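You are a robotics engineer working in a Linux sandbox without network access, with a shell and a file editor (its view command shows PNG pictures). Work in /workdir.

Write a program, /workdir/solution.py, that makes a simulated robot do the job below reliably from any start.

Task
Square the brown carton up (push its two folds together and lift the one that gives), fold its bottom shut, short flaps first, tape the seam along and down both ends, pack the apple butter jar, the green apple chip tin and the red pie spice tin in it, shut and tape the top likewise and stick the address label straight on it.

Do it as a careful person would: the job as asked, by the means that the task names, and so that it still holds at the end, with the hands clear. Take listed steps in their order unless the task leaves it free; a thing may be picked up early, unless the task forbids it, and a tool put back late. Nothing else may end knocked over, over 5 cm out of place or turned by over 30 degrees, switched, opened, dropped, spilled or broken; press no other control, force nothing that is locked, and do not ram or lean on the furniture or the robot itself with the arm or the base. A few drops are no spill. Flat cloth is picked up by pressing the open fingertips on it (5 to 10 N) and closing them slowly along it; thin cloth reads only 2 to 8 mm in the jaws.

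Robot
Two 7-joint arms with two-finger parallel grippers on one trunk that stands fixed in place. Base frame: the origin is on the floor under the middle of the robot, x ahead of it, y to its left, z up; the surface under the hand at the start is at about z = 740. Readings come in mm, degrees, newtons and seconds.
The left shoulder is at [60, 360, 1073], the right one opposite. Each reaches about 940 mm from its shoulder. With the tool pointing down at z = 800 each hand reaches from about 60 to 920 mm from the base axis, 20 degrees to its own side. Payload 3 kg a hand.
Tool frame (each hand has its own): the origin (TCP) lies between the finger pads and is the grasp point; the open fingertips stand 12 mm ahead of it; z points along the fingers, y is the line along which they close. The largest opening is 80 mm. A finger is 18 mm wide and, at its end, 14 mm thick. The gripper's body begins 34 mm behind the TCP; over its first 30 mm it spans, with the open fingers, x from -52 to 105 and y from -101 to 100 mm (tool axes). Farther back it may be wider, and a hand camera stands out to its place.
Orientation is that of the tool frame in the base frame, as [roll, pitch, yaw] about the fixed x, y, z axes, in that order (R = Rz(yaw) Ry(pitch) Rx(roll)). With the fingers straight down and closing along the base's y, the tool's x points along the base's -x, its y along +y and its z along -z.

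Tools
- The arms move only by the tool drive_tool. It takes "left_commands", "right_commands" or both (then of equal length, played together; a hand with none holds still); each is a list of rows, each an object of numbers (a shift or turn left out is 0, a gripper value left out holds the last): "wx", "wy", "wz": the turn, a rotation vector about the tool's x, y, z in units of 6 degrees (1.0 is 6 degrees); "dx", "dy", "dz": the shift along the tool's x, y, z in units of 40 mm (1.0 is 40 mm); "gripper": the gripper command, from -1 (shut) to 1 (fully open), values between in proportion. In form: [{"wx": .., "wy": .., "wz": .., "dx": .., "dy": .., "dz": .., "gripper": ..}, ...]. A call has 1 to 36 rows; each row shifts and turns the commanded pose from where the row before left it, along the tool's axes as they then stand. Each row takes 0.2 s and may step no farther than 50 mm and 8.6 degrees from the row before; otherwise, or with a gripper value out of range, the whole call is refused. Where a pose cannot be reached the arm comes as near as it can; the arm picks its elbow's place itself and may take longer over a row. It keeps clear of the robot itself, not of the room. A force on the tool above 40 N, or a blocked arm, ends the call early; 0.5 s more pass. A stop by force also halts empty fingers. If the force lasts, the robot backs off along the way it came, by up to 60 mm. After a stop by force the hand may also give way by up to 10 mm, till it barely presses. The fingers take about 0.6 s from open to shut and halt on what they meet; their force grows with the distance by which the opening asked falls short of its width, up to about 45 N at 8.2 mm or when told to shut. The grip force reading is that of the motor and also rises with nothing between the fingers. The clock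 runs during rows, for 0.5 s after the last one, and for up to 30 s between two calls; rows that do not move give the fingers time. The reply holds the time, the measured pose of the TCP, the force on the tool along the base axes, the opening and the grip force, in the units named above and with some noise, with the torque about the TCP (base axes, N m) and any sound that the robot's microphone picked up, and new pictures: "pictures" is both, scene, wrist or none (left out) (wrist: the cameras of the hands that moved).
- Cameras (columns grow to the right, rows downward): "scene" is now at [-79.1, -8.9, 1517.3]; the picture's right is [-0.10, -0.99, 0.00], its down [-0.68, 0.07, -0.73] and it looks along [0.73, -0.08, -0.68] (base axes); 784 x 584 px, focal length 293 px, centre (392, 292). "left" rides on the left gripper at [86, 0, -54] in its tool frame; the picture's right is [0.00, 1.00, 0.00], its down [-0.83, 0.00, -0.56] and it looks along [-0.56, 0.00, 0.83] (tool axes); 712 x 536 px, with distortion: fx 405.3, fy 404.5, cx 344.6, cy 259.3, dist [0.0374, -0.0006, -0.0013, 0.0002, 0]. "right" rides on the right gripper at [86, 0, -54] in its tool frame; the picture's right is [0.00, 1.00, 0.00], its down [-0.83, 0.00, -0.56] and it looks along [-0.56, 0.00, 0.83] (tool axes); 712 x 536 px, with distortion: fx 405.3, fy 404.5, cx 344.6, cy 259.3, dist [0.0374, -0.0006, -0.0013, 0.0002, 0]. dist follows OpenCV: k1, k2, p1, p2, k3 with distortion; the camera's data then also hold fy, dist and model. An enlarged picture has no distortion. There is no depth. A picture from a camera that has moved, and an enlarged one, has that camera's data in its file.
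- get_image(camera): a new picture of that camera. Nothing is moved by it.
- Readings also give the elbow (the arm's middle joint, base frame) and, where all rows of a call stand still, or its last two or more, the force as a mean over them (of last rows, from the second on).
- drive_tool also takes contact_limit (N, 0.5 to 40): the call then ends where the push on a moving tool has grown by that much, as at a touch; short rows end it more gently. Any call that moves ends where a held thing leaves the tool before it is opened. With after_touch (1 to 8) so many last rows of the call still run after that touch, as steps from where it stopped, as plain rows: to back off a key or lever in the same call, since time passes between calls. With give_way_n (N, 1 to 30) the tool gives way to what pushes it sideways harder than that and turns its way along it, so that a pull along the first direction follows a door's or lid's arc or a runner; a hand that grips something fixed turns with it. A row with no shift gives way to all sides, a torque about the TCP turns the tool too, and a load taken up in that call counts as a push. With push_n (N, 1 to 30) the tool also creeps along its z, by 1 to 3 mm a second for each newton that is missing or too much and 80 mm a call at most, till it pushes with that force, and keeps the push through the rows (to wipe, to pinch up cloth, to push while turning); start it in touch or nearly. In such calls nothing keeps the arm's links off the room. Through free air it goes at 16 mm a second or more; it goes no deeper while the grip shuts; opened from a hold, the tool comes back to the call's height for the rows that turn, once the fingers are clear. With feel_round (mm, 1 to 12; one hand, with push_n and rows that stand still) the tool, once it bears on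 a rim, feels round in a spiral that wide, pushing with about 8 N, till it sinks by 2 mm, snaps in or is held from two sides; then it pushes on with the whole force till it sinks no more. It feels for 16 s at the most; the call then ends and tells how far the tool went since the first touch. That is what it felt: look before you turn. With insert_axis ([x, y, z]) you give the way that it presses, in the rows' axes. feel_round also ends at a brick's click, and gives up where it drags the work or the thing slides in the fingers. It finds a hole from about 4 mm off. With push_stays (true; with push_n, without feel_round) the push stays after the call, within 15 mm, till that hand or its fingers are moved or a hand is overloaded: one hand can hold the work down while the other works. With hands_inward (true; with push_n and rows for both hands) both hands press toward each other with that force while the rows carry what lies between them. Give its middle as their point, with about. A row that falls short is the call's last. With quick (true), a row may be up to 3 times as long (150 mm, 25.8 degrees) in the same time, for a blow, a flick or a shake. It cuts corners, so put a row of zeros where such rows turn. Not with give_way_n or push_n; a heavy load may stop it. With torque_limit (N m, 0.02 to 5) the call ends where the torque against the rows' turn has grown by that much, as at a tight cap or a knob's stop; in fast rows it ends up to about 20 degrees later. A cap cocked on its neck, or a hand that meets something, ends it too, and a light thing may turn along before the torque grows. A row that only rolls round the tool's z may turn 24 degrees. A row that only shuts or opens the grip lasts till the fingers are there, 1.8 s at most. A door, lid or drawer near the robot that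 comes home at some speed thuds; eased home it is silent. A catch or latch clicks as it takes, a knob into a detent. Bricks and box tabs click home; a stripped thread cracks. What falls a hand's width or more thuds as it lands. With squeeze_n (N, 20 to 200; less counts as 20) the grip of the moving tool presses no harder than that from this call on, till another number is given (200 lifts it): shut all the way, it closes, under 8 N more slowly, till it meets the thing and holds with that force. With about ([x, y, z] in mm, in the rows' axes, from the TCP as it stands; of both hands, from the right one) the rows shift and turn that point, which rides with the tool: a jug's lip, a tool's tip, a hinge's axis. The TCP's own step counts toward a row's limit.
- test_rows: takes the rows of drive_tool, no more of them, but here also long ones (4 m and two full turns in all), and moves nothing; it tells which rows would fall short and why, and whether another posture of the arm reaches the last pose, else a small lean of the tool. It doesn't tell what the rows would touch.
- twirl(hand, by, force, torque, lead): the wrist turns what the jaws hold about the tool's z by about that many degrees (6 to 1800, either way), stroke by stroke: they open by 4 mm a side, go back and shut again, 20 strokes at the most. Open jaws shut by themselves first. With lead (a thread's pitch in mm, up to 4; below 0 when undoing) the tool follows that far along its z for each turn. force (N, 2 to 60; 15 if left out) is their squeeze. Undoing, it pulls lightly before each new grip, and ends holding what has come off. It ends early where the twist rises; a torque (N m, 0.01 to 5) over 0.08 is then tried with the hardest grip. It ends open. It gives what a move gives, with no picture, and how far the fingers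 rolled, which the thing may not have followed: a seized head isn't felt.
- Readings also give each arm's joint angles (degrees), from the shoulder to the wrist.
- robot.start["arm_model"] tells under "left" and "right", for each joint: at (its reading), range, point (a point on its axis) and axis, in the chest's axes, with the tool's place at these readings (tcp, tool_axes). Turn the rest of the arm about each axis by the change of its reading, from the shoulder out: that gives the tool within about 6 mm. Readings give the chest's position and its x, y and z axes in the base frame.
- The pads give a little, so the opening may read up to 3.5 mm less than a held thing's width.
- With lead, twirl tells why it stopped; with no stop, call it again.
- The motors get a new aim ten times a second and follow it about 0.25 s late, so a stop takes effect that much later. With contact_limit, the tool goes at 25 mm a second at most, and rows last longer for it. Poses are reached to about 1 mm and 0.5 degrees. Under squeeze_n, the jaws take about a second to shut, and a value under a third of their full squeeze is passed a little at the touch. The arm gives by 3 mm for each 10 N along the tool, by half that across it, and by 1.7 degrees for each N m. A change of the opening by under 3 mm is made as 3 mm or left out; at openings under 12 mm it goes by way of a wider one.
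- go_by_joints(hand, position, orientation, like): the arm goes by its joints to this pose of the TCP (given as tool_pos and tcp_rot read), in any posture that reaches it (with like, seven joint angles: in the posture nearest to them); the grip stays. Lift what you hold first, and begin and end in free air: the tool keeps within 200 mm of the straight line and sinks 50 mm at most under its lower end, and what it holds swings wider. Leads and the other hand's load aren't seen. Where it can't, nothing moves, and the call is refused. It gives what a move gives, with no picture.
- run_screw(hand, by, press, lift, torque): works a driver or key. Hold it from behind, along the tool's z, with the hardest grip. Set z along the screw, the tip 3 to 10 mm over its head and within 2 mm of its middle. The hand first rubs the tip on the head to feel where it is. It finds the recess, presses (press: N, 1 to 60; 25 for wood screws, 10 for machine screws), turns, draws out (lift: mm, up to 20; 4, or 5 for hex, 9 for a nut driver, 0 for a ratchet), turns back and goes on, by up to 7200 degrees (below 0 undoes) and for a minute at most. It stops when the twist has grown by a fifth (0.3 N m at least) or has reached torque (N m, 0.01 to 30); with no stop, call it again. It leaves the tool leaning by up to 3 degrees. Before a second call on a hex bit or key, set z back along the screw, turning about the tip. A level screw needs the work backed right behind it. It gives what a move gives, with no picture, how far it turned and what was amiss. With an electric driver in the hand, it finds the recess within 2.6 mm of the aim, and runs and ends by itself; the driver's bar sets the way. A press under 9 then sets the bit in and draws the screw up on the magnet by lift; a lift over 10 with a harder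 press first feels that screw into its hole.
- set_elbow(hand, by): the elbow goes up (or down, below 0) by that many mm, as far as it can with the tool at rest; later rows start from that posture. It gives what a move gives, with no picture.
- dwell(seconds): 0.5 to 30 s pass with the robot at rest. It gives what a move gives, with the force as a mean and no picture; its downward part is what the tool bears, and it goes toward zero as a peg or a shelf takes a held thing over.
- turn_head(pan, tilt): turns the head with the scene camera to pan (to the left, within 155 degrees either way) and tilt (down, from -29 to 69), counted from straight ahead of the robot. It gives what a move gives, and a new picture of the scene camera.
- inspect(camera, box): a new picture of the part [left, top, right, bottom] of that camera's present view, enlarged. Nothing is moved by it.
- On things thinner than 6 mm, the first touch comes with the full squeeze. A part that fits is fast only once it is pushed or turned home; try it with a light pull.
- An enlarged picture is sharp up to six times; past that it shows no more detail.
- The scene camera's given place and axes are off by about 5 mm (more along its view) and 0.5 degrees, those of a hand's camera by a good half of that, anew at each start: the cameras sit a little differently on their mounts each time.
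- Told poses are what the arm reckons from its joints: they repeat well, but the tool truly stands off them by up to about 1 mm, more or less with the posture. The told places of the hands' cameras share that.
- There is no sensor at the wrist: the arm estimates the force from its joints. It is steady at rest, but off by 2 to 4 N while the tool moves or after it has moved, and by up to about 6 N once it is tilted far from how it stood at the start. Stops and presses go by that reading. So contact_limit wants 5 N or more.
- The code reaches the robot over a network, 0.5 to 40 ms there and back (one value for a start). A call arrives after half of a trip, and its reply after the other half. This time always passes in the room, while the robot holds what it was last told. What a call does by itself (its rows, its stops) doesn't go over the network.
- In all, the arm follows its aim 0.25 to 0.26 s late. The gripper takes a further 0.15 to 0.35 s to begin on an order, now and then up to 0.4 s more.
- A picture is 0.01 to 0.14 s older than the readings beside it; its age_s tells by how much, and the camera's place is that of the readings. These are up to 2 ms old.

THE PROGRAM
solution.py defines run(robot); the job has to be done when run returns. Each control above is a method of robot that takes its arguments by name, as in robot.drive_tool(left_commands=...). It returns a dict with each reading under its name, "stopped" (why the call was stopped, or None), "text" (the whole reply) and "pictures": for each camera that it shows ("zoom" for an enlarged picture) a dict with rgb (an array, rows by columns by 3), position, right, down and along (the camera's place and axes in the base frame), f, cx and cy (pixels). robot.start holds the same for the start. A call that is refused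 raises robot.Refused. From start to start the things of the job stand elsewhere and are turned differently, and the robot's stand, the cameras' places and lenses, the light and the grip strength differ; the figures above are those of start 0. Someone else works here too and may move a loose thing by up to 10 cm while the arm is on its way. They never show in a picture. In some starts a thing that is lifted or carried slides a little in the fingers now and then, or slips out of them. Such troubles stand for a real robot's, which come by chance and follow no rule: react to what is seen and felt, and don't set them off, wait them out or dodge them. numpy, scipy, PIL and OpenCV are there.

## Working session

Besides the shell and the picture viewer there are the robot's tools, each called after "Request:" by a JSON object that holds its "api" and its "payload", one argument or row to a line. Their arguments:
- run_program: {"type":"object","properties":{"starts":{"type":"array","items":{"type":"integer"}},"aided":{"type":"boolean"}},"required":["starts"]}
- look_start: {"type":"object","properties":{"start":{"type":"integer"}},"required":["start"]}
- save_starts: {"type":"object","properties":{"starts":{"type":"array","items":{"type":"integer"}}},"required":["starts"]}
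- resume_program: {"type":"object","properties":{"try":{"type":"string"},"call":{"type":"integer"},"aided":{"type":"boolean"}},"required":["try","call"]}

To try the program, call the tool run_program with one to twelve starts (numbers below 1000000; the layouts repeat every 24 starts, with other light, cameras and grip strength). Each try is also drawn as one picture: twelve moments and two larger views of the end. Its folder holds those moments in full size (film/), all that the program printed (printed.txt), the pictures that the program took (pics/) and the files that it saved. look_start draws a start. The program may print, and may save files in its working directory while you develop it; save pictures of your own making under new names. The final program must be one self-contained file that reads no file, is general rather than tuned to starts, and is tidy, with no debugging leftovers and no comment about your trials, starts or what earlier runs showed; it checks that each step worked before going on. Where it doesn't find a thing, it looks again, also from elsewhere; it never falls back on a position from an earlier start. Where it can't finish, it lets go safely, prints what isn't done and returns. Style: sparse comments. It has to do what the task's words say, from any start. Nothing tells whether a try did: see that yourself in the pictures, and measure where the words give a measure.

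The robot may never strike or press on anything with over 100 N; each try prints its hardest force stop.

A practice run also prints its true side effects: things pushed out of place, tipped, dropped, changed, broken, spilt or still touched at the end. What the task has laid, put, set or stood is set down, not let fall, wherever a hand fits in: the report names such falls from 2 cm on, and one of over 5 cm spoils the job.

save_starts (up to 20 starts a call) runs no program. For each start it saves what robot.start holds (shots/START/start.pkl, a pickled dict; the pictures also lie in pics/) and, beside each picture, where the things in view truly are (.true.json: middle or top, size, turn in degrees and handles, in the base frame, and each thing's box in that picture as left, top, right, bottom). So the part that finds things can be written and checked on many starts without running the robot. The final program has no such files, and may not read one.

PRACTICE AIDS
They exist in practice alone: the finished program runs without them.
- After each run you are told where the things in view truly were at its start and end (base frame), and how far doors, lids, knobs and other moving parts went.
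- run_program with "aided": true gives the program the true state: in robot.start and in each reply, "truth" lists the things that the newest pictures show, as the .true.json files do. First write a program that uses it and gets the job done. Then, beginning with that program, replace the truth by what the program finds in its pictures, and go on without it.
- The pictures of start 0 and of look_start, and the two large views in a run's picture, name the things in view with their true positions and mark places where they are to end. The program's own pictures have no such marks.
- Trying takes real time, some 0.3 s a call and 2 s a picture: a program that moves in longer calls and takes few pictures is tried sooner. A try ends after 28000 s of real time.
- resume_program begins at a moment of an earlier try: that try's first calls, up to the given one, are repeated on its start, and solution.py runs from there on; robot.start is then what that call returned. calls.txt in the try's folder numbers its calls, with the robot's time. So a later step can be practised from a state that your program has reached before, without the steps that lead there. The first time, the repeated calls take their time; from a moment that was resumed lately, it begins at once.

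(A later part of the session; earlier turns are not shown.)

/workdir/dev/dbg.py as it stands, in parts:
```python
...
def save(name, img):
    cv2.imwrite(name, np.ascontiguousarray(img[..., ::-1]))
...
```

```bash
cd /workdir; cat src/i_tape.py
```

```text
# ---------------------------------------------------------------- taping

# The hand in the gun's frame. So tilted, the camera's housing backs the handle against the roll's weight.
GUN_GRIP = pose((-36, -18.4, -6), aim(V(sin(13.5), 0, -cos(13.5)), -X))
GUN_SLIDING_GRIP = pose((-45, -18.4, 13), aim(-Z, -X))
ROLLER, ROLLER_RADIUS = V(141.5, -51.9, -1), 12


def locate_gun(job):
    job.gun = job.eyes.search('tape gun', find_gun, 'right')
    T = gun_frame(job.gun) @ GUN_GRIP
    job.arms.go('right', shifted(T, 120 * Z - 29 * heading(job.gun[2])), jaws=50, wait=2)
    place = best_fit(gun_red_parts, [job.gun], job.eyes.look('right'), 'red', 0.6, reaches=(10, 5, 3, 2))
    if place is None:
        raise Trouble('the tape gun is not where it was')
    job.gun = place


def holds_gun(arms):
    return 16 < arms.opening('right') < 28


def grip_gun(job, grip):
    arms, T = job.arms, gun_frame(job.gun) @ grip
    arms.go('right', pose(level(T[:3, 3], TABLE + 75), T[:3, :3]), jaws=46, step=25)
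    if arms.go('right', T, step=10, wait=1, contact_limit=12):
        raise Trouble('the fingers struck the tape gun')
    arms.grip('right', 0)
    if not holds_gun(arms):
        raise Trouble('the fingers missed the tape gun')
    return T


def slide_gun(job, to):
    arms, T = job.arms, grip_gun(job, GUN_SLIDING_GRIP)
    U = gun_frame(to) @ GUN_SLIDING_GRIP
    arms.go('right', [shifted(T, 1.5 * Z), shifted(U, 1.5 * Z), U], step=12, wait=1)
    arms.grip('right', 50, wait=1)
    arms.go('right', shifted(U, 45 * Z), step=20)
    job.gun = to


def room_for_gun(job, near):
    """The nearest place for the gun where the hand that holds it keeps clear of the label feeder."""
    outline = cv2.convexHull(np.vstack(feeder(job.label) + label_sheet(job.label))[:, :2].astype(np.float32))
    for shift in range(0, 90, 5):
        place = near - shift * Y
        points = carry(gun_frame(place) @ GUN_GRIP, HAND_POINTS)
        if all(cv2.pointPolygonTest(outline, tuple(p[:2]), True) < -14 for p in points[points[:, 2] < LABEL_Z + 8]):
            break
    return place


def take_gun(job):
    """Lifts the gun from wherever it lies; job.gun is then where it is to be put down."""
    locate_gun(job)
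    if job.gun_home is None:
        job.gun_home = job.gun
    place = room_for_gun(job, job.gun)
    if apart(place, job.gun) > 7:
        slide_gun(job, place)
        locate_gun(job)
    T = grip_gun(job, GUN_GRIP)
    job.arms.go('right', shifted(T, 120 * Z), step=15, wait=2)
    if not holds_gun(job.arms):
        raise Trouble('the tape gun slipped out of the fingers')
    job.gun = room_for_gun(job, job.gun_home)


def gun_way(job):
    """From over the gun's place to beside the carton. It turns nose down near the robot, where the arm has room."""
    T = gun_frame(job.gun) @ GUN_GRIP
    turning = pose((min(T[0, 3], 630), -400, 985), T[:3, :3])
    return [shifted(T, 120 * Z), turning, shifted(roller_at(job, 20, job.rim() + 70, 0), -200 * Y)]


def put_gun_down(job):
    arms, T, way = job.arms, gun_frame(job.gun) @ GUN_GRIP, gun_way(job)
    arms.go('right', way[::-1] if arms.aimed['right'][2, 2] > -0.7 else way[0], step=25, turn=6)
    arms.go('right', shifted(T, 0.5 * Z), step=5, wait=2, contact_limit=9)
    arms.grip('right', 46, wait=1)
    arms.go('right', shifted(T, 110 * Z), step=25)


def return_gun(job):
    locate_gun(job)
    if apart(job.gun, job.gun_home) > 100 or abs(wrap(job.gun[2] - job.gun_home[2])) > 20:
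        take_gun(job)
        put_gun_down(job)
        locate_gun(job)
    if apart(job.gun, job.gun_home) > 15:
        slide_gun(job, job.gun_home)
        job.gun = job.eyes.search('tape gun', find_gun, 'right')
    job.arms.home()
    if apart(job.gun, job.gun_home) > 25:
        raise Trouble('the tape gun is not back in its place')


def roller_at(job, along, z, lean):
    """The hand's pose for the gun with its roller there on the seam, its handle leaning away from the robot."""
    ahead = heading(job.box[2])
    nose, roll_side = -cos(lean) * Z - sin(lean) * ahead, cos(lean) * ahead - sin(lean) * Z
    R = np.column_stack([nose, roll_side, np.cross(nose, roll_side)])
    return pose(job.on_box(along, 0, z) - R @ ROLLER, R) @ GUN_GRIP


def hold_flaps(job):
    def hold(dz):
        return pose(job.on_box(-75, 0, job.rim() + 2 + TIP + dz), down(job.box[2] + 180))

    arms = job.arms
    arms.go('left', [hold(110), hold(60)], jaws=70, step=30, wait=1)
    idle = arms.force('left')[2]
    arms.go('left', hold(8), step=8)
    arms.go('left', hold(-7), step=4, wait=2)
    if arms.force('left')[2] - idle < 6:
        raise Trouble('the fingers have not come down on the flaps')


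def hold_from_the_side(job):
    """Once tape holds the far half of the seam, the left hand makes way for the gun."""
    arms, top = job.arms, job.rim() + 1.75
    ahead, left = heading(job.box[2]), heading(job.box[2] + 90)

    def side(dz):
        return touching(aim(-left - Z, left), job.on_box(10, 56, top + dz), Z)

    T = arms.aimed['left']
    arms.go('left', shifted(T, 25 * Z), step=8)
    arms.go('left', [shifted(T, 40 * Z + 60 * left - 20 * ahead), shifted(T, 60 * Z + 160 * left - 20 * ahead),
                     shifted(side(60), 110 * left), side(25)], jaws=60)
    arms.go('left', side(-10), step=8, wait=2)


def run_tape(job):
    """Up the far wall, along the seam and down the near wall, where a tilt of the gun cuts the tape.

    The roller is felt onto each face and lifted round the corners, on which it would jam.
    """
    arms, top, ahead = job.arms, job.rim() + 1.75, heading(job.box[2])
    wall, shut = HALF_LENGTH + CARD / 2 + ROLLER_RADIUS, arms.opening('right')

    def at(along, dz, lean, sag=0):
        T = roller_at(job, along, top + dz, lean)
        return turned(T, T[:3, 3], np.cross(Z, ahead), -sag)

    def pried():
        """The angle by which the gun has turned between the jaws, going by their opening."""
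        return (arms.opening('right') - shut) / 0.26

    def bear(way, normal, push, give):
        """How far into the face the roller is aimed to push so hard, with give mm for a newton.

        It pushes harder while no tape is heard to rip off the roll. Where the push pries the jaws open
        first, it also tells how much more would be needed.
        """
        idle, width, depth = arms.force('right') @ normal, arms.opening('right'), push * give * 0.7
        rips = arms.heard['rip']
        for _ in range(6):
            arms.go('right', way(depth), step=4, wait=2)
            missing = (push + 4 * (arms.heard['rip'] == rips) - (arms.force('right') @ normal - idle)) * give
            if missing < 1.5 * give:
                return depth + min(missing, 0), 0
            if arms.opening('right') > width + 0.35:
                return depth, 5
            depth += min(missing, 4)
        raise Trouble('the roller does not bear on the carton')

    def roll(*way):
        if arms.go('right', way, step=5, wait=1, contact_limit=15):
            raise Trouble('the tape gun caught on the carton')

    arms.go('right', gun_way(job), step=25, turn=6)
    for harder in (0, 3, 6):
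        arms.go('right', at(140, 45, -4), step=25, turn=6)
        arms.go('right', at(wall + 14, -47, -4), step=20, wait=2)
        depth, more = bear(lambda d: at(wall - d, -47, -4), ahead, 6.5, 1.1)
        snaps, far = arms.heard['snap'], wall - depth - more - harder
        roll(at(far, -10, -4), at(far, -2, -4), at(far + 4, 20, -4))
        arms.go('right', at(94, 20, 5), step=6, turn=4, wait=2)
        high = ROLLER_RADIUS - bear(lambda d: at(94, ROLLER_RADIUS - d, 5), Z, 8, 0.5)[0]
        if arms.heard['snap'] == snaps:
            break
        arms.go('right', at(94, 45, 5), step=10)
    roll(at(20, high, 15))
    hold_from_the_side(job)
    roll(at(-40, high - 1, 8), at(-98, high - 1.5, 5))
    # The flatter the gun lies, the less the wall's push pries a weak grip open.
    flat = np.interp(arms.squeeze('right'), (20, 30), (-76, -64))
    arms.go('right', [at(-108, high + 6, 0), at(-wall - 4, high, -30), at(-wall - 7, -9, flat)], step=12, turn=5, wait=2)
    sag = pried()
    depth, more = bear(lambda d: at(d - wall, -9, flat, sag), -ahead, 6.5, 0.7)
    roll(at(depth + more / 2 - wall, -50, flat, sag))
    for depth, lean in ((50, -52), (50, -42), (50, -38), (50, -35), (48, -31)):
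        arms.go('right', at(2 - wall, -depth, lean, pried()), turn=3, wait=1)
        if 'snap' in arms.last['text']:
            break
    arms.go('right', shifted(arms.aimed['right'], -28 * ahead), step=15)
    job.tape_run = True


def leave_seam(job):
    """The gun comes off the carton before the hand that steadies it."""
    arms, top = job.arms, job.rim() + 1.75
    roller = carry(arms.aimed['right'] @ inverse(GUN_GRIP), ROLLER)
    over_carton = roller[1] > job.box[1] - 100
    if over_carton:
        arms.go('right', shifted(arms.aimed['right'], max(0, top + 45 - roller[2]) * Z), step=15)
    T = arms.aimed['left']
    arms.go('left', [shifted(T, 70 * Z), shifted(T, 100 * Z + 80 * heading(job.box[2] + 90)), HOME['left']], step=30)
    if over_carton:
        arms.go('right', roller_at(job, -60, top + 80, 0), step=25, turn=6)


def taped(job, view, stations, least):
    """Whether at nearly all the stations (along, z) the carton's middle differs in colour from its sides."""
    def colours(across):
        points = np.array([[job.on_box(along, b, z) for b in across] for along, z in stations])
        return np.log(np.median(sample(view.rgb, view.project(points)), axis=1) + 10)

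    sides = (colours(range(-55, -36, 2)) + colours(range(37, 56, 2))) / 2
    return (np.linalg.norm(colours(range(-12, 13, 2)) - sides, axis=1) > least).mean() > 0.9


def seam_taped(job, views):
    stations = [(along, job.rim() + 1.75) for along in range(-90, 91, 6)]
    return job.flaps[[LEFT, RIGHT]].min() > 70 and any(taped(job, view, stations, 0.08) for view in views)


def fully_taped(job):
    def end_taped(view, along):
        return taped(job, view, [(along, top - depth) for depth in range(12, 36, 2)], 0.25)

    views = locate_standing(job, SHUT, SPRUNG, close=True)
    top, wall = job.rim() + 1.75, HALF_LENGTH + CARD / 2
    if not (seam_taped(job, views) and end_taped(views[0], -wall)):
        return False
    aside = pose(job.on_box(40, 120, top + 120), down(job.box[2] + 100))
    job.arms.go('left', aside, jaws=80)
    view = job.eyes.look_over('left', job.on_box(wall, 0, 0), top - TABLE + 110, 75, job.box[2] + 15)
    job.arms.go('left', aside)
    return end_taped(view, wall)


def tape_seam(job):
    if not (job.tape_run and fully_taped(job)):
        locate_standing(job, SPRUNG, SHUT, close=True)
        job.attempt(take_gun)
        try:
            hold_flaps(job)
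            run_tape(job)
        finally:
            leave_seam(job)
            if holds_gun(job.arms):
                put_gun_down(job)
        if not fully_taped(job):
            job.tape_run = False
            raise Trouble('the tape does not run along the seam and down both ends')
    job.tape_run = False
```

View /workdir/runs/097_start172/film.png

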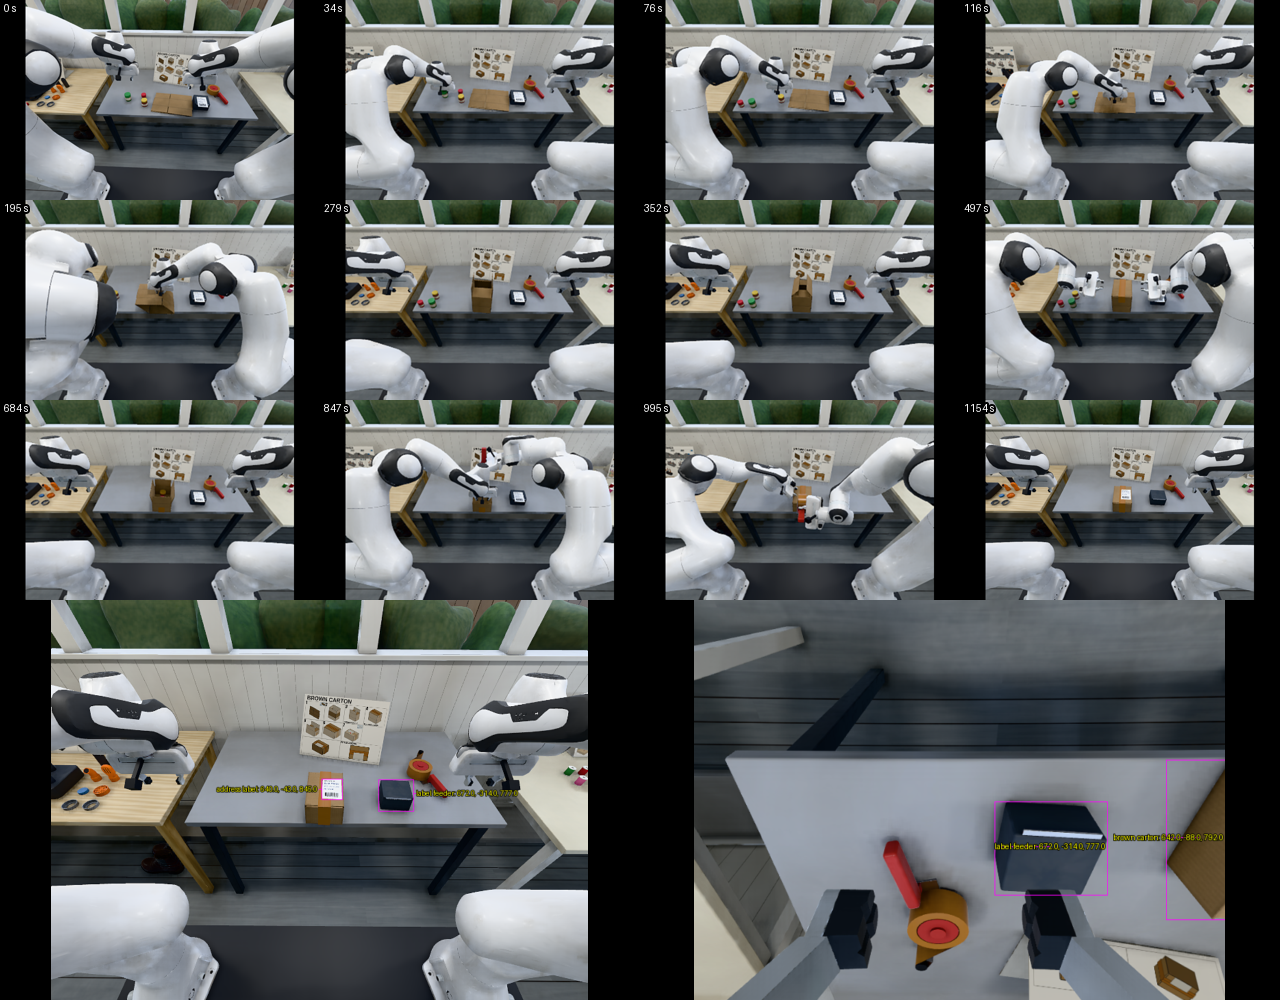

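```bash
cd /workdir; cat runs/097_start172/calls.txt | cut -c1-170 | sed -n '180,300p'; ls runs/097_start172/pics | grep png | tr '\n' ' '
```

```text
180 405.2 s drive_tool
181 412.1 s drive_tool
182 418.4 s drive_tool
183 419.9 s drive_tool
184 422.4 s drive_tool
185 424.1 s drive_tool
186 425.6 s drive_tool
187 426.7 s drive_tool
188 427.6 s drive_tool
189 429.6 s drive_tool
190 433.9 s drive_tool
191 436.3 s drive_tool
192 444.1 s drive_tool
193 445.6 s drive_tool
194 451.3 s drive_tool
195 452.4 s drive_tool
196 453.9 s drive_tool
197 457.2 s drive_tool
198 458.9 s go_by_joints
199 458.9 s inspect
200 463.4 s drive_tool
201 463.4 s get_image
202 466.9 s drive_tool
203 469.8 s drive_tool
204 472.9 s drive_tool
205 472.9 s get_image
206 475.7 s drive_tool
207 478.8 s drive_tool
208 478.8 s inspect
209 482.1 s drive_tool
210 482.1 s get_image
211 485.2 s drive_tool
212 485.5 s inspect
213 489.1 s drive_tool
214 489.1 s get_image
215 492.6 s drive_tool
216 496.7 s drive_tool
217 498.8 s drive_tool
218 500.5 s drive_tool
219 505.0 s drive_tool
220 506.5 s drive_tool
221 507.8 s drive_tool
222 508.9 s drive_tool
223 510.0 s drive_tool
224 513.8 s go_by_joints
225 517.5 s go_by_joints
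226 517.5 s inspect
227 520.9 s drive_tool
228 520.9 s get_image
229 524.0 s drive_tool
230 524.2 s inspect
231 527.5 s drive_tool
232 527.5 s get_image
233 530.8 s drive_tool
234 534.2 s go_by_joints
235 535.8 s drive_tool
236 537.1 s drive_tool
237 539.0 s drive_tool
238 543.9 s drive_tool
239 546.0 s drive_tool
240 547.1 s drive_tool
241 548.4 s drive_tool
242 552.5 s drive_tool
243 552.5 s inspect
244 555.8 s drive_tool
245 555.8 s get_image
246 558.9 s drive_tool
247 559.1 s inspect
248 559.3 s inspect
249 562.7 s drive_tool
250 562.8 s get_image
251 566.1 s drive_tool
252 570.5 s drive_tool
253 575.5 s drive_tool
254 581.0 s drive_tool
255 581.0 s inspect
256 581.2 s inspect
257 581.4 s inspect
258 581.5 s inspect
259 581.7 s inspect
260 584.5 s drive_tool
261 585.8 s drive_tool
262 585.8 s get_image
263 587.7 s drive_tool
264 589.7 s drive_tool
265 591.9 s drive_tool
266 597.0 s drive_tool
267 600.3 s drive_tool
268 601.8 s drive_tool
269 603.5 s drive_tool
270 605.4 s drive_tool
271 606.9 s drive_tool
272 607.0 s get_image
273 611.0 s drive_tool
274 612.8 s go_by_joints
275 612.8 s inspect
276 612.9 s inspect
277 613.1 s inspect
278 615.4 s drive_tool
279 616.7 s drive_tool
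280 616.7 s get_image
281 618.5 s drive_tool
282 620.4 s drive_tool
283 622.5 s drive_tool
284 627.6 s drive_tool
285 630.9 s drive_tool
286 632.4 s drive_tool
287 634.4 s drive_tool
288 636.3 s drive_tool
289 638.2 s drive_tool
290 638.2 s get_image
291 641.7 s drive_tool
292 641.7 s inspect
293 641.9 s inspect
294 644.2 s drive_tool
295 645.5 s drive_tool
296 645.5 s get_image
297 647.4 s drive_tool
298 649.4 s drive_tool
299 651.5 s drive_tool
300 657.4 s drive_tool
000_left.png 000_right.png 000_scene.png 002_scene.png 003_zoom.png 005_left.png 008_left.png 012_right.png 014_right.png 017_zoom.png 018_zoom.png 019_zoom.png 020_zoom.png 021_zoom.png 022_zoom.png 023_zoom.png 024_zoom.png 028_left.png 039_zoom.png 040_zoom.png 041_zoom.png 045_left.png 056_zoom.png 057_zoom.png 058_zoom.png 062_left.png 073_zoom.png 074_zoom.png 075_zoom.png 076_zoom.png 085_zoom.png 094_zoom.png 120_zoom.png 121_zoom.png 132_zoom.png 133_zoom.png 136_left.png 145_zoom.png 147_left.png 157_zoom.png 159_left.png 171_zoom.png 173_left.png 181_zoom.png 183_left.png 185_zoom.png 187_left.png 190_zoom.png 192_right.png 236_zoom.png 238_left.png 243_left.png 246_zoom.png 248_left.png 250_zoom.png 252_left.png 265_zoom.png 267_left.png 270_zoom.png 272_left.png 284_zoom.png 286_left.png 288_zoom.png 289_zoom.png 291_left.png 296_zoom.png 297_zoom.png 298_zoom.png 299_zoom.png 300_zoom.png 304_left.png 314_left.png 318_zoom.png 319_zoom.png 320_zoom.png 323_left.png 333_left.png 335_zoom.png 336_zoom.png 340_left.png 350_left.png 353_zoom.png 358_zoom.png 359_zoom.png 361_left.png 369_zoom.png 371_left.png 380_zoom.png 382_left.png 393_zoom.png 395_left.png 402_zoom.png 404_left.png 407_zoom.png 409_left.png 411_zoom.png 413_right.png 452_zoom.png 454_left.png 456_zoom.png 458_left.png 460_zoom.png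 462_right.png 503_zoom.png 505_left.png 510_left.png 513_zoom.png 515_left.png 517_zoom.png 519_right.png 526_left.png 530_left.png 539_zoom.png 541_left.png 556_zoom.png 558_left.png 560_zoom.png 562_right.png 
```

```bash
cd /workdir; cat > t20.py <<'E'
import sys,cv2,numpy as np
from PIL import Image
run=sys.argv[1]; names=sys.argv[2:]
ims=[]
for n in names:
    im=Image.open(f'runs/{run}/pics/{n}.png').convert('RGB')
    w=620; im=im.resize((w,int(im.height*w/im.width)))
    c=Image.new('RGB',(w,480)); c.paste(im,(0,0)); a=np.array(c)
    cv2.putText(a,n,(5,20),0,0.6,(255,255,0),2); ims.append(a)
while len(ims)%3: ims.append(np.zeros_like(ims[0]))
Image.fromarray(np.vstack([np.hstack(ims[i:i+3]) for i in range(0,len(ims),3)])).save('v/a.png')
E
python3 t20.py 097_start172 452_zoom 454_left 456_zoom 503_zoom 505_left 510_left; sed -n '355,420p' runs/097_start172/calls.txt | tr '\n' ';'
```

```text
355 795.4 s inspect;356 798.8 s drive_tool;357 798.9 s get_image;358 802.0 s drive_tool;359 802.2 s inspect;360 805.6 s drive_tool;361 805.6 s get_image;362 808.8 s drive_tool;363 809.0 s inspect;364 812.0 s drive_tool;365 812.0 s get_image;366 813.2 s drive_tool;367 816.0 s drive_tool;368 817.3 s drive_tool;369 819.8 s drive_tool;370 824.3 s drive_tool;371 826.2 s drive_tool;372 828.0 s drive_tool;373 835.1 s drive_tool;374 837.4 s drive_tool;375 839.3 s drive_tool;376 841.2 s drive_tool;377 842.4 s drive_tool;378 843.5 s drive_tool;379 847.2 s drive_tool;380 848.7 s drive_tool;381 850.2 s drive_tool;382 852.9 s drive_tool;383 854.2 s drive_tool;384 859.0 s drive_tool;385 860.9 s drive_tool;386 867.8 s drive_tool;387 873.3 s drive_tool;388 874.8 s drive_tool;389 877.3 s drive_tool;390 879.1 s drive_tool;391 880.0 s drive_tool;392 882.0 s drive_tool;393 886.8 s drive_tool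;394 889.7 s drive_tool;395 897.4 s drive_tool;396 898.9 s drive_tool;397 904.6 s drive_tool;398 905.7 s drive_tool;399 907.2 s drive_tool;400 910.6 s drive_tool;401 915.8 s go_by_joints;402 915.9 s inspect;403 919.3 s drive_tool;404 919.3 s get_image;405 922.5 s drive_tool;406 922.5 s inspect;407 926.0 s drive_tool;408 926.0 s get_image;409 929.2 s drive_tool;410 929.2 s inspect;411 932.3 s drive_tool;412 932.3 s get_image;413 933.6 s drive_tool;414 936.4 s drive_tool;415 937.8 s drive_tool;416 940.3 s drive_tool;417 944.8 s drive_tool;418 946.9 s drive_tool;419 948.6 s drive_tool;420 956.0 s drive_tool;
```

View /workdir/v/a.png

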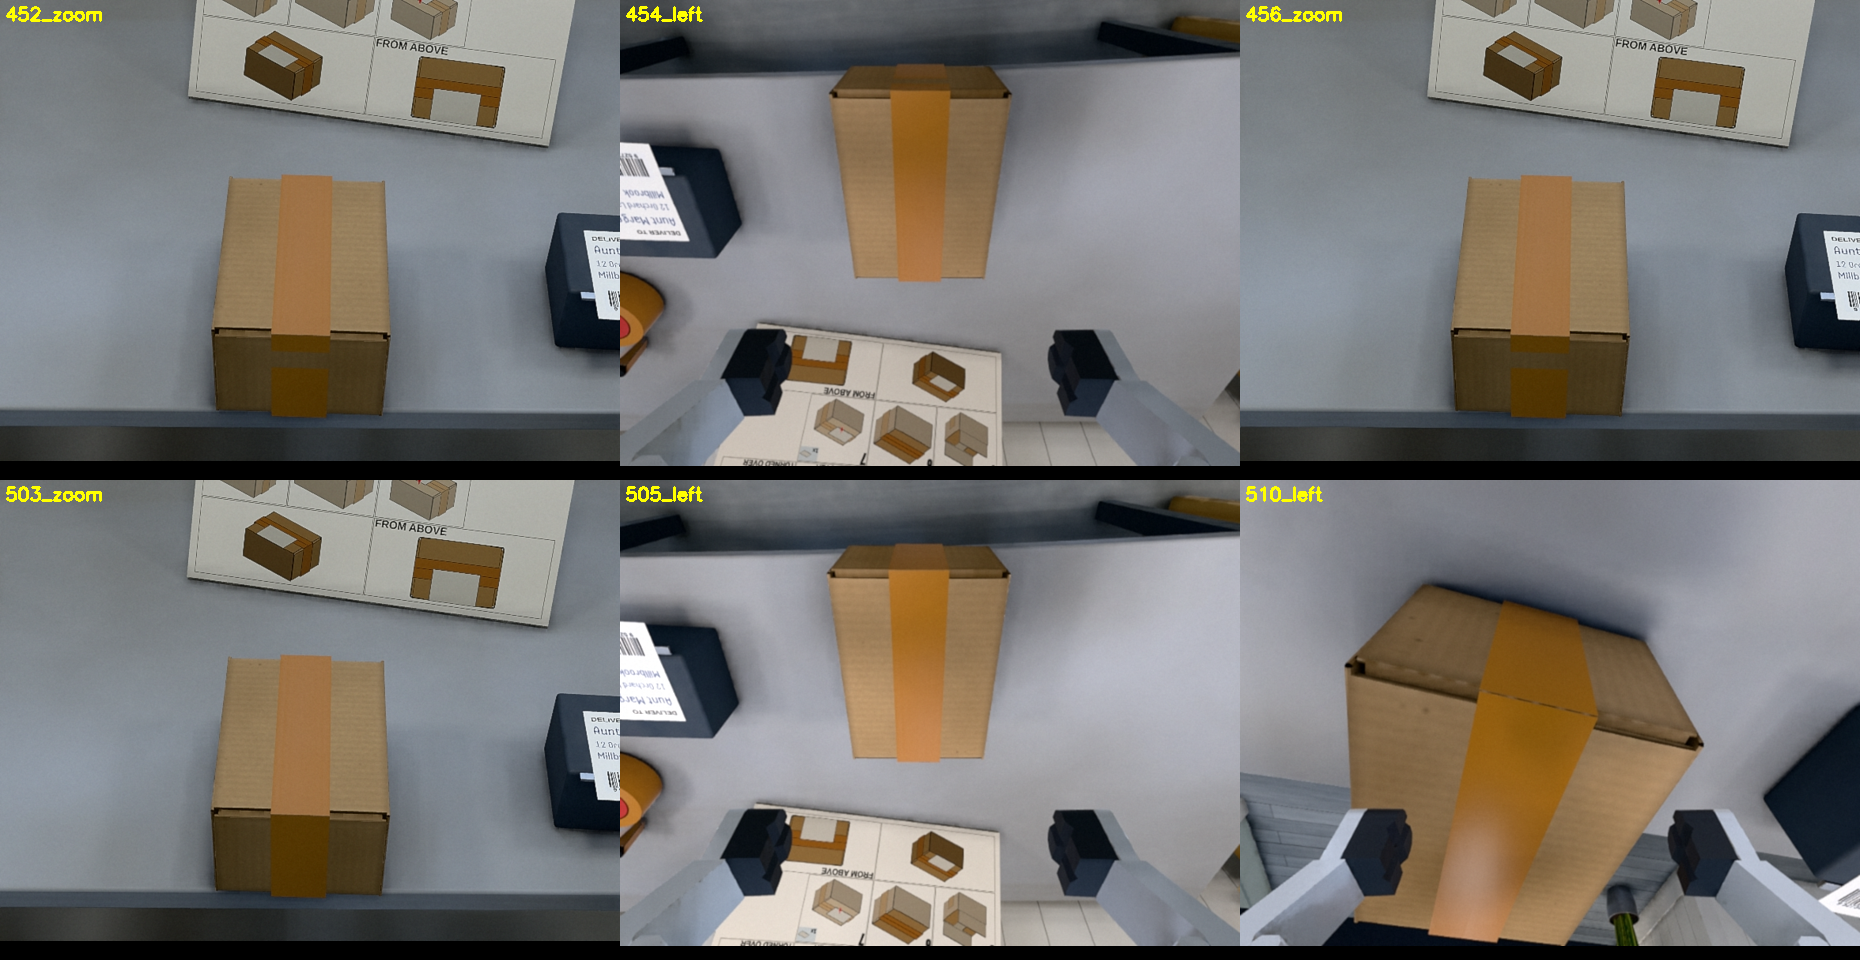

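```bash
cd /workdir; for s in 174 177; do echo == $s; cat runs/097_start$s/printed.txt; ls runs/097_start$s/pics | grep png | tr '\n' ' '; echo; done; cat src/j_pack.py
```

```text
== 174
Trying again: the apple butter jar is not where it was
Trying again: stopped in row 5 (left hand): the held thing left the tool; the commanded pose is now the measured one
The carton is packed, taped and labelled.
000_left.png 000_right.png 000_scene.png 002_scene.png 003_zoom.png 005_left.png 008_left.png 012_right.png 014_right.png 017_zoom.png 018_zoom.png 019_zoom.png 020_zoom.png 021_zoom.png 022_zoom.png 023_zoom.png 024_zoom.png 028_left.png 038_zoom.png 039_zoom.png 040_zoom.png 044_left.png 056_zoom.png 057_zoom.png 058_zoom.png 062_left.png 065_zoom.png 066_zoom.png 067_zoom.png 071_left.png 079_zoom.png 080_zoom.png 081_zoom.png 085_left.png 095_zoom.png 096_zoom.png 097_zoom.png 098_zoom.png 107_zoom.png 116_zoom.png 141_zoom.png 142_zoom.png 153_zoom.png 154_zoom.png 156_left.png 166_zoom.png 168_left.png 177_zoom.png 180_left.png 191_zoom.png 193_left.png 201_zoom.png 203_left.png 206_zoom.png 208_left.png 210_zoom.png 212_right.png 254_zoom.png 256_left.png 261_left.png 264_zoom.png 266_left.png 268_zoom.png 270_left.png 283_zoom.png 285_left.png 287_zoom.png 289_left.png 301_zoom.png 303_left.png 305_zoom.png 306_zoom.png 309_left.png 314_zoom.png 315_zoom.png 316_zoom.png 317_zoom.png 318_zoom.png 321_left.png 332_left.png 335_zoom.png 336_zoom.png 337_zoom.png 340_left.png 351_left.png 353_zoom.png 354_zoom.png 357_left.png 368_left.png 371_zoom.png 375_zoom.png 376_zoom.png 378_left.png 387_zoom.png 389_left.png 397_zoom.png 399_left.png 410_zoom.png 412_left.png 420_zoom.png 422_left.png 424_zoom.png 426_left.png 428_zoom.png 430_right.png 467_zoom.png 469_left.png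 473_left.png 477_zoom.png 479_left.png 481_zoom.png 483_right.png 490_left.png 494_left.png 503_zoom.png 505_left.png 520_zoom.png 522_left.png 524_zoom.png 526_right.png 
== 177
Trying again: the apple butter jar is not where it was
The carton is packed, taped and labelled.
000_left.png 000_right.png 000_scene.png 002_scene.png 003_zoom.png 005_left.png 008_left.png 012_right.png 014_right.png 017_zoom.png 018_zoom.png 019_zoom.png 020_zoom.png 021_zoom.png 022_zoom.png 023_zoom.png 024_zoom.png 028_left.png 038_zoom.png 039_zoom.png 041_zoom.png 045_left.png 055_zoom.png 056_zoom.png 057_zoom.png 061_left.png 065_zoom.png 066_zoom.png 067_zoom.png 071_left.png 083_zoom.png 084_zoom.png 085_zoom.png 086_zoom.png 095_zoom.png 104_zoom.png 129_zoom.png 130_zoom.png 142_zoom.png 143_zoom.png 145_left.png 155_zoom.png 157_left.png 167_zoom.png 169_left.png 180_zoom.png 183_left.png 191_zoom.png 193_left.png 195_zoom.png 197_left.png 199_zoom.png 201_right.png 243_zoom.png 245_left.png 249_left.png 252_zoom.png 255_left.png 257_zoom.png 259_left.png 272_zoom.png 274_left.png 276_zoom.png 278_left.png 291_zoom.png 293_left.png 295_zoom.png 296_zoom.png 298_left.png 304_zoom.png 305_zoom.png 306_zoom.png 307_zoom.png 308_zoom.png 311_left.png 322_left.png 325_zoom.png 326_zoom.png 327_zoom.png 330_left.png 341_left.png 344_zoom.png 345_zoom.png 348_left.png 359_left.png 362_zoom.png 366_zoom.png 367_zoom.png 369_left.png 378_zoom.png 380_left.png 388_zoom.png 390_left.png 401_zoom.png 403_left.png 411_zoom.png 413_left.png 415_zoom.png 417_left.png 419_zoom.png 421_right.png 461_zoom.png 463_left.png 467_left.png 471_zoom.png 473_left.png 475_zoom.png 478_left.png 487_left.png 491_left.png 500_zoom.png 502_left.png 517_zoom.png 519_left.png 522_zoom.png 524_right.png 


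# ---------------------------------------------------------------- turning over and packing

def stands_on_end(job):
    """From the head, the carton looks much the same either way up, so a hand looks from the side too."""
    shapes = (lambda p: carton_on_end(p[:3], p[3:]), lambda p: standing_carton(p[:3], p[3:], 90, False))
    options = dict(reaches=(30, 20, 10, 5, 3, 3), doubt=V(30, 30, 15, 2, 2, 2, 2), slack=3)
    job.arms.home()
    views = [job.eyes.zoom_at(job.box, 220, 260), job.eyes.look_over('left', job.box, 450, 220, job.box[2] + 90)]
    job.arms.home()
    for shifts in ((0,), (-70, 0, 70)):
        fits = [(*fit(shape, V(*job.box + shift, *OPEN), views, 'card', **options), k)
                for k, shape in enumerate(shapes) for shift in block(shifts, shifts, (0,))]
        found, share, k = max(fits, key=lambda f: f[1])
        if share > 0.6:
            job.box = found[:3]
            return k == 0
    raise Trouble('the carton is not seen standing')


def tip_on_end(job):
    """Two level hands take the carton by its long walls and turn it a quarter, its bottom going away."""
    if stands_on_end(job) or not seam_taped(job, locate_standing(job, SHUT, close=True)):
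        return
    arms, start = job.arms, job.box.copy()
    ahead, left = heading(start[2]), heading(start[2] + 90)
    back, up = 62, 150
    reach = HALF_LENGTH + CARD / 2 + back
    end = V(job.site.work[0] + 60, max(100, job.site.work[1] + 40), TABLE)

    def hands(legs, off):
        """Each leg: the angle turned, the height of the grip and how far it has come to the end."""
        grip = level(start) - back * ahead
        return [[pose(grip + t * (end - grip) + z * Z + side * (85.5 + off) * left, rot(left, angle - 20) @ aim(-side * left, Z))
                 for angle, z, t in legs] for side in (1, -1)]

    arms.move(*hands([(0, 240, 0)], 55), jaws={'left': 34, 'right': 34})
    arms.move(*hands([(0, up, 0)], 16), step=25)
    arms.move(*hands([(0, up, 0)], -4), step=5, wait=2)
    way = [(a, up * cos(a) + reach * sin(a) + 14, a / 90) for a in range(0, 91, 10)]
    arms.move(*hands(way, -4), step=15, turn=6)
    arms.move(*hands([(90, reach - 1, 1)], -4), step=4, wait=1)
    arms.move(*hands([(90, reach - 1, 1)], 10), step=5)
    arms.move(*hands([(90, reach + 50, 1)], 30), step=25)
    job.box = V(*(end + (LONG_HINGE + FLAP - up) * ahead)[:2], start[2])
    if not stands_on_end(job):
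        raise Trouble('the carton has not turned over')


def stand_upright(job):
    arms, work = job.arms, job.site.work
    if stands_on_end(job):
        ahead = heading(job.box[2])
        T = hang_by_flap(job, level(job.box, TABLE + 2 * HALF_LENGTH + CARD / 2) - SHORT_HINGE * ahead, ahead)
        hanging = pose(level(job.box, TABLE + 270), down(job.box[2] + 90))
        U = pose(level(work, TABLE + 150) + HALF_LENGTH * heading(work[2]), down(work[2] + 90))
        way = [shifted(T, 50 * Z), between(shifted(T, 90 * Z), hanging, 0.5), hanging, shifted(U, 45 * Z)]
        arms.go('left', way, step=25, turn=6)
        arms.go('left', U, step=8, wait=2)
        arms.grip('left', 30)
        arms.go('left', shifted(U, 60 * Z), step=15)
        job.box = work.copy()
        if stands_on_end(job):
            raise Trouble('the carton has not come upright')
    job.bottom_up = False
    locate_standing(job, OPEN)


def spread_long_flaps(job):
    """Bends them outward, so that the hand's body can come down to the rim."""
    def at(hand, angle, off=0, up=0):
        inward = heading(job.box[2] + (-90 if hand == 'left' else 90))
        along, inner = sin(angle) * inward + cos(angle) * Z, cos(angle) * inward - sin(angle) * Z
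        point = level(job.box, job.rim() + up) - HALF_WIDTH * inward + 48 * along + (1.75 + off) * inner
        return touching(aim(sin(20) * inward - cos(20) * Z, -inward), point, inner)

    arms = job.arms
    locate_standing(job, job.flaps, close=True)
    arms.move(*[[at(h, 0, -30, 120), at(h, 0, 16, 50)] for h in HANDS], jaws={'left': 60, 'right': 60})
    arms.move(*[[at(h, 0, 16)] + [at(h, a) for a in range(-10, -101, -15)] for h in HANDS], step=10, wait=2)
    arms.move(*[[at(h, -70), at(h, -45, 5), at(h, -45, 5, 100), HOME[h]] for h in HANDS], step=25)
    locate_standing(job, SPREAD, OPEN)
    if job.flaps[[LEFT, RIGHT]].max() > -30:
        raise Trouble('the long flaps have not stayed spread')


def erect_long_flaps(job):
    """Pushes them just past upright; they spring back to lean out a little, clear of the short flaps."""
    def at(hand, angle, off=0, up=0):
        inward = heading(job.box[2] + (-90 if hand == 'left' else 90))
        along, outer = sin(angle) * inward + cos(angle) * Z, sin(angle) * Z - cos(angle) * inward
        R = aim(sin(22) * inward - cos(22) * Z, -inward)
        point = level(job.box, job.rim() + up) - (HALF_WIDTH + off) * inward + 52 * along + 1.75 * outer
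        return pose(point - R @ V(-9, 0, TIP), R)

    arms = job.arms
    locate_standing(job, job.flaps)
    arms.move(*[[at(h, -50, 35, 100), at(h, -50, 35)] for h in HANDS], jaws={'left': 60, 'right': 60}, step=30)
    arms.move(*[[at(h, a) for a in np.linspace(-50, 7, 6)] for h in HANDS], step=12, wait=2)
    arms.move(*[[at(h, -38), at(h, -38, 20, 100), HOME[h]] for h in HANDS], step=25)
    locate_standing(job, SPREAD / 4, SPREAD)
    if job.flaps[[LEFT, RIGHT]].min() < -25:
        raise Trouble('the long flaps have not come up')


def goods_inside(job):
    """The goods seen in the open carton, each with its place along it."""
    inside = {}
    for side in (180, 90):
        view = job.eyes.look_over('left', job.box, 350, 100, job.box[2] + side)
        for good in GOODS:
            plan = Plan((job.box[0] - 100, job.box[0] + 100), (job.box[1] - 70, job.box[1] + 70), TABLE + good.height)
            for blob in plan.blobs(plan.tone(view, good.colour) > 0.5, 500, 14)[:1]:
                place, share = fit(lambda p: placed(pose(6 * Z), lid(good, p)), blob.mean(0), [view], good.colour)
                inside[good] = level((place if share > 0.5 else blob.mean(0)) - job.box[:2], 0) @ heading(job.box[2])
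        if job.lifted in inside:
            break
    return inside


def pack_good(good, job):
    """The jar goes to the far end, the green tin to the near one and the small red tin between them."""
    arms = job.arms
    locate_standing(job, job.flaps)
    inside = goods_inside(job) if job.lifted == good else job.packed
    if good not in inside:
        locate_goods(job)
        if packing_clasp(good, job.obstacles()) is None:
            put_aside(job, list(job.goods))
            raise Trouble(f'there was no room for the hand at the {good.name}')
        take_good(job, good, approach(job, good, packing_clasp(good, job.obstacles())))
        job.lifted = good
        lower_into_box(job, good, np.mean(list(inside.values())) if len(inside) == 2 else good.along)
        inside = goods_inside(job)
    if good not in inside:
        raise Trouble(f'the {good.name} is not seen in the carton')
    job.packed = inside
    del job.goods[good]


def lower_into_box(job, good, along):
    """Goes as deep as the hand's body lets it, which comes to lie on the spread flaps."""
    arms, T, width = job.arms, job.arms.aimed['left'], job.arms.opening('left')
    z = job.rim() + 2 - 37 * cos(good.tilt) + 22 * abs(sin(good.tilt))
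    high = job.rim() + FLAP + good.height + 15
    arms.go('left', pose(level(T[:3, 3], high), T[:3, :3]), step=25)
    for across in (0, 12, -12):
        U = clasp_pose((*job.on_box(along, across, z), job.box[2] + 180, good.tilt))
        arms.go('left', [pose(level(U[:3, 3], max(z + 62, arms.aimed['left'][2, 3])), U[:3, :3]), shifted(U, 62 * Z)], step=25, wait=1)
        if not holds(arms, good):
            raise Trouble(f'the {good.name} slipped out of the fingers')
        if not arms.go('left', U, step=5, wait=1, contact_limit=14) or arms.pose('left')[2, 3] < z + 12:
            break
        arms.go('left', shifted(U, 62 * Z), step=15)
    else:
        raise Trouble(f'there is no room for the {good.name} in the carton')
    push = 12 if abs(good.tilt) > 10 else 20
    arms.go('left', [], wait=5, push_n=push, push_stays=True)
    arms.go('left', [], jaws=width + 12, wait=5, push_n=push)
    arms.sync('left')
    arms.go('left', pose(level(U[:3, 3], high), U[:3, :3]), step=25)
```

```bash
cd /workdir; python3 t20.py 097_start174 056_zoom 062_left 065_zoom 071_left 079_zoom 085_left; cp v/a.png v/b.png;  python3 t20.py 097_start177 055_zoom 061_left 065_zoom 071_left 083_zoom 041_zoom
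```

```text
(no output)
```

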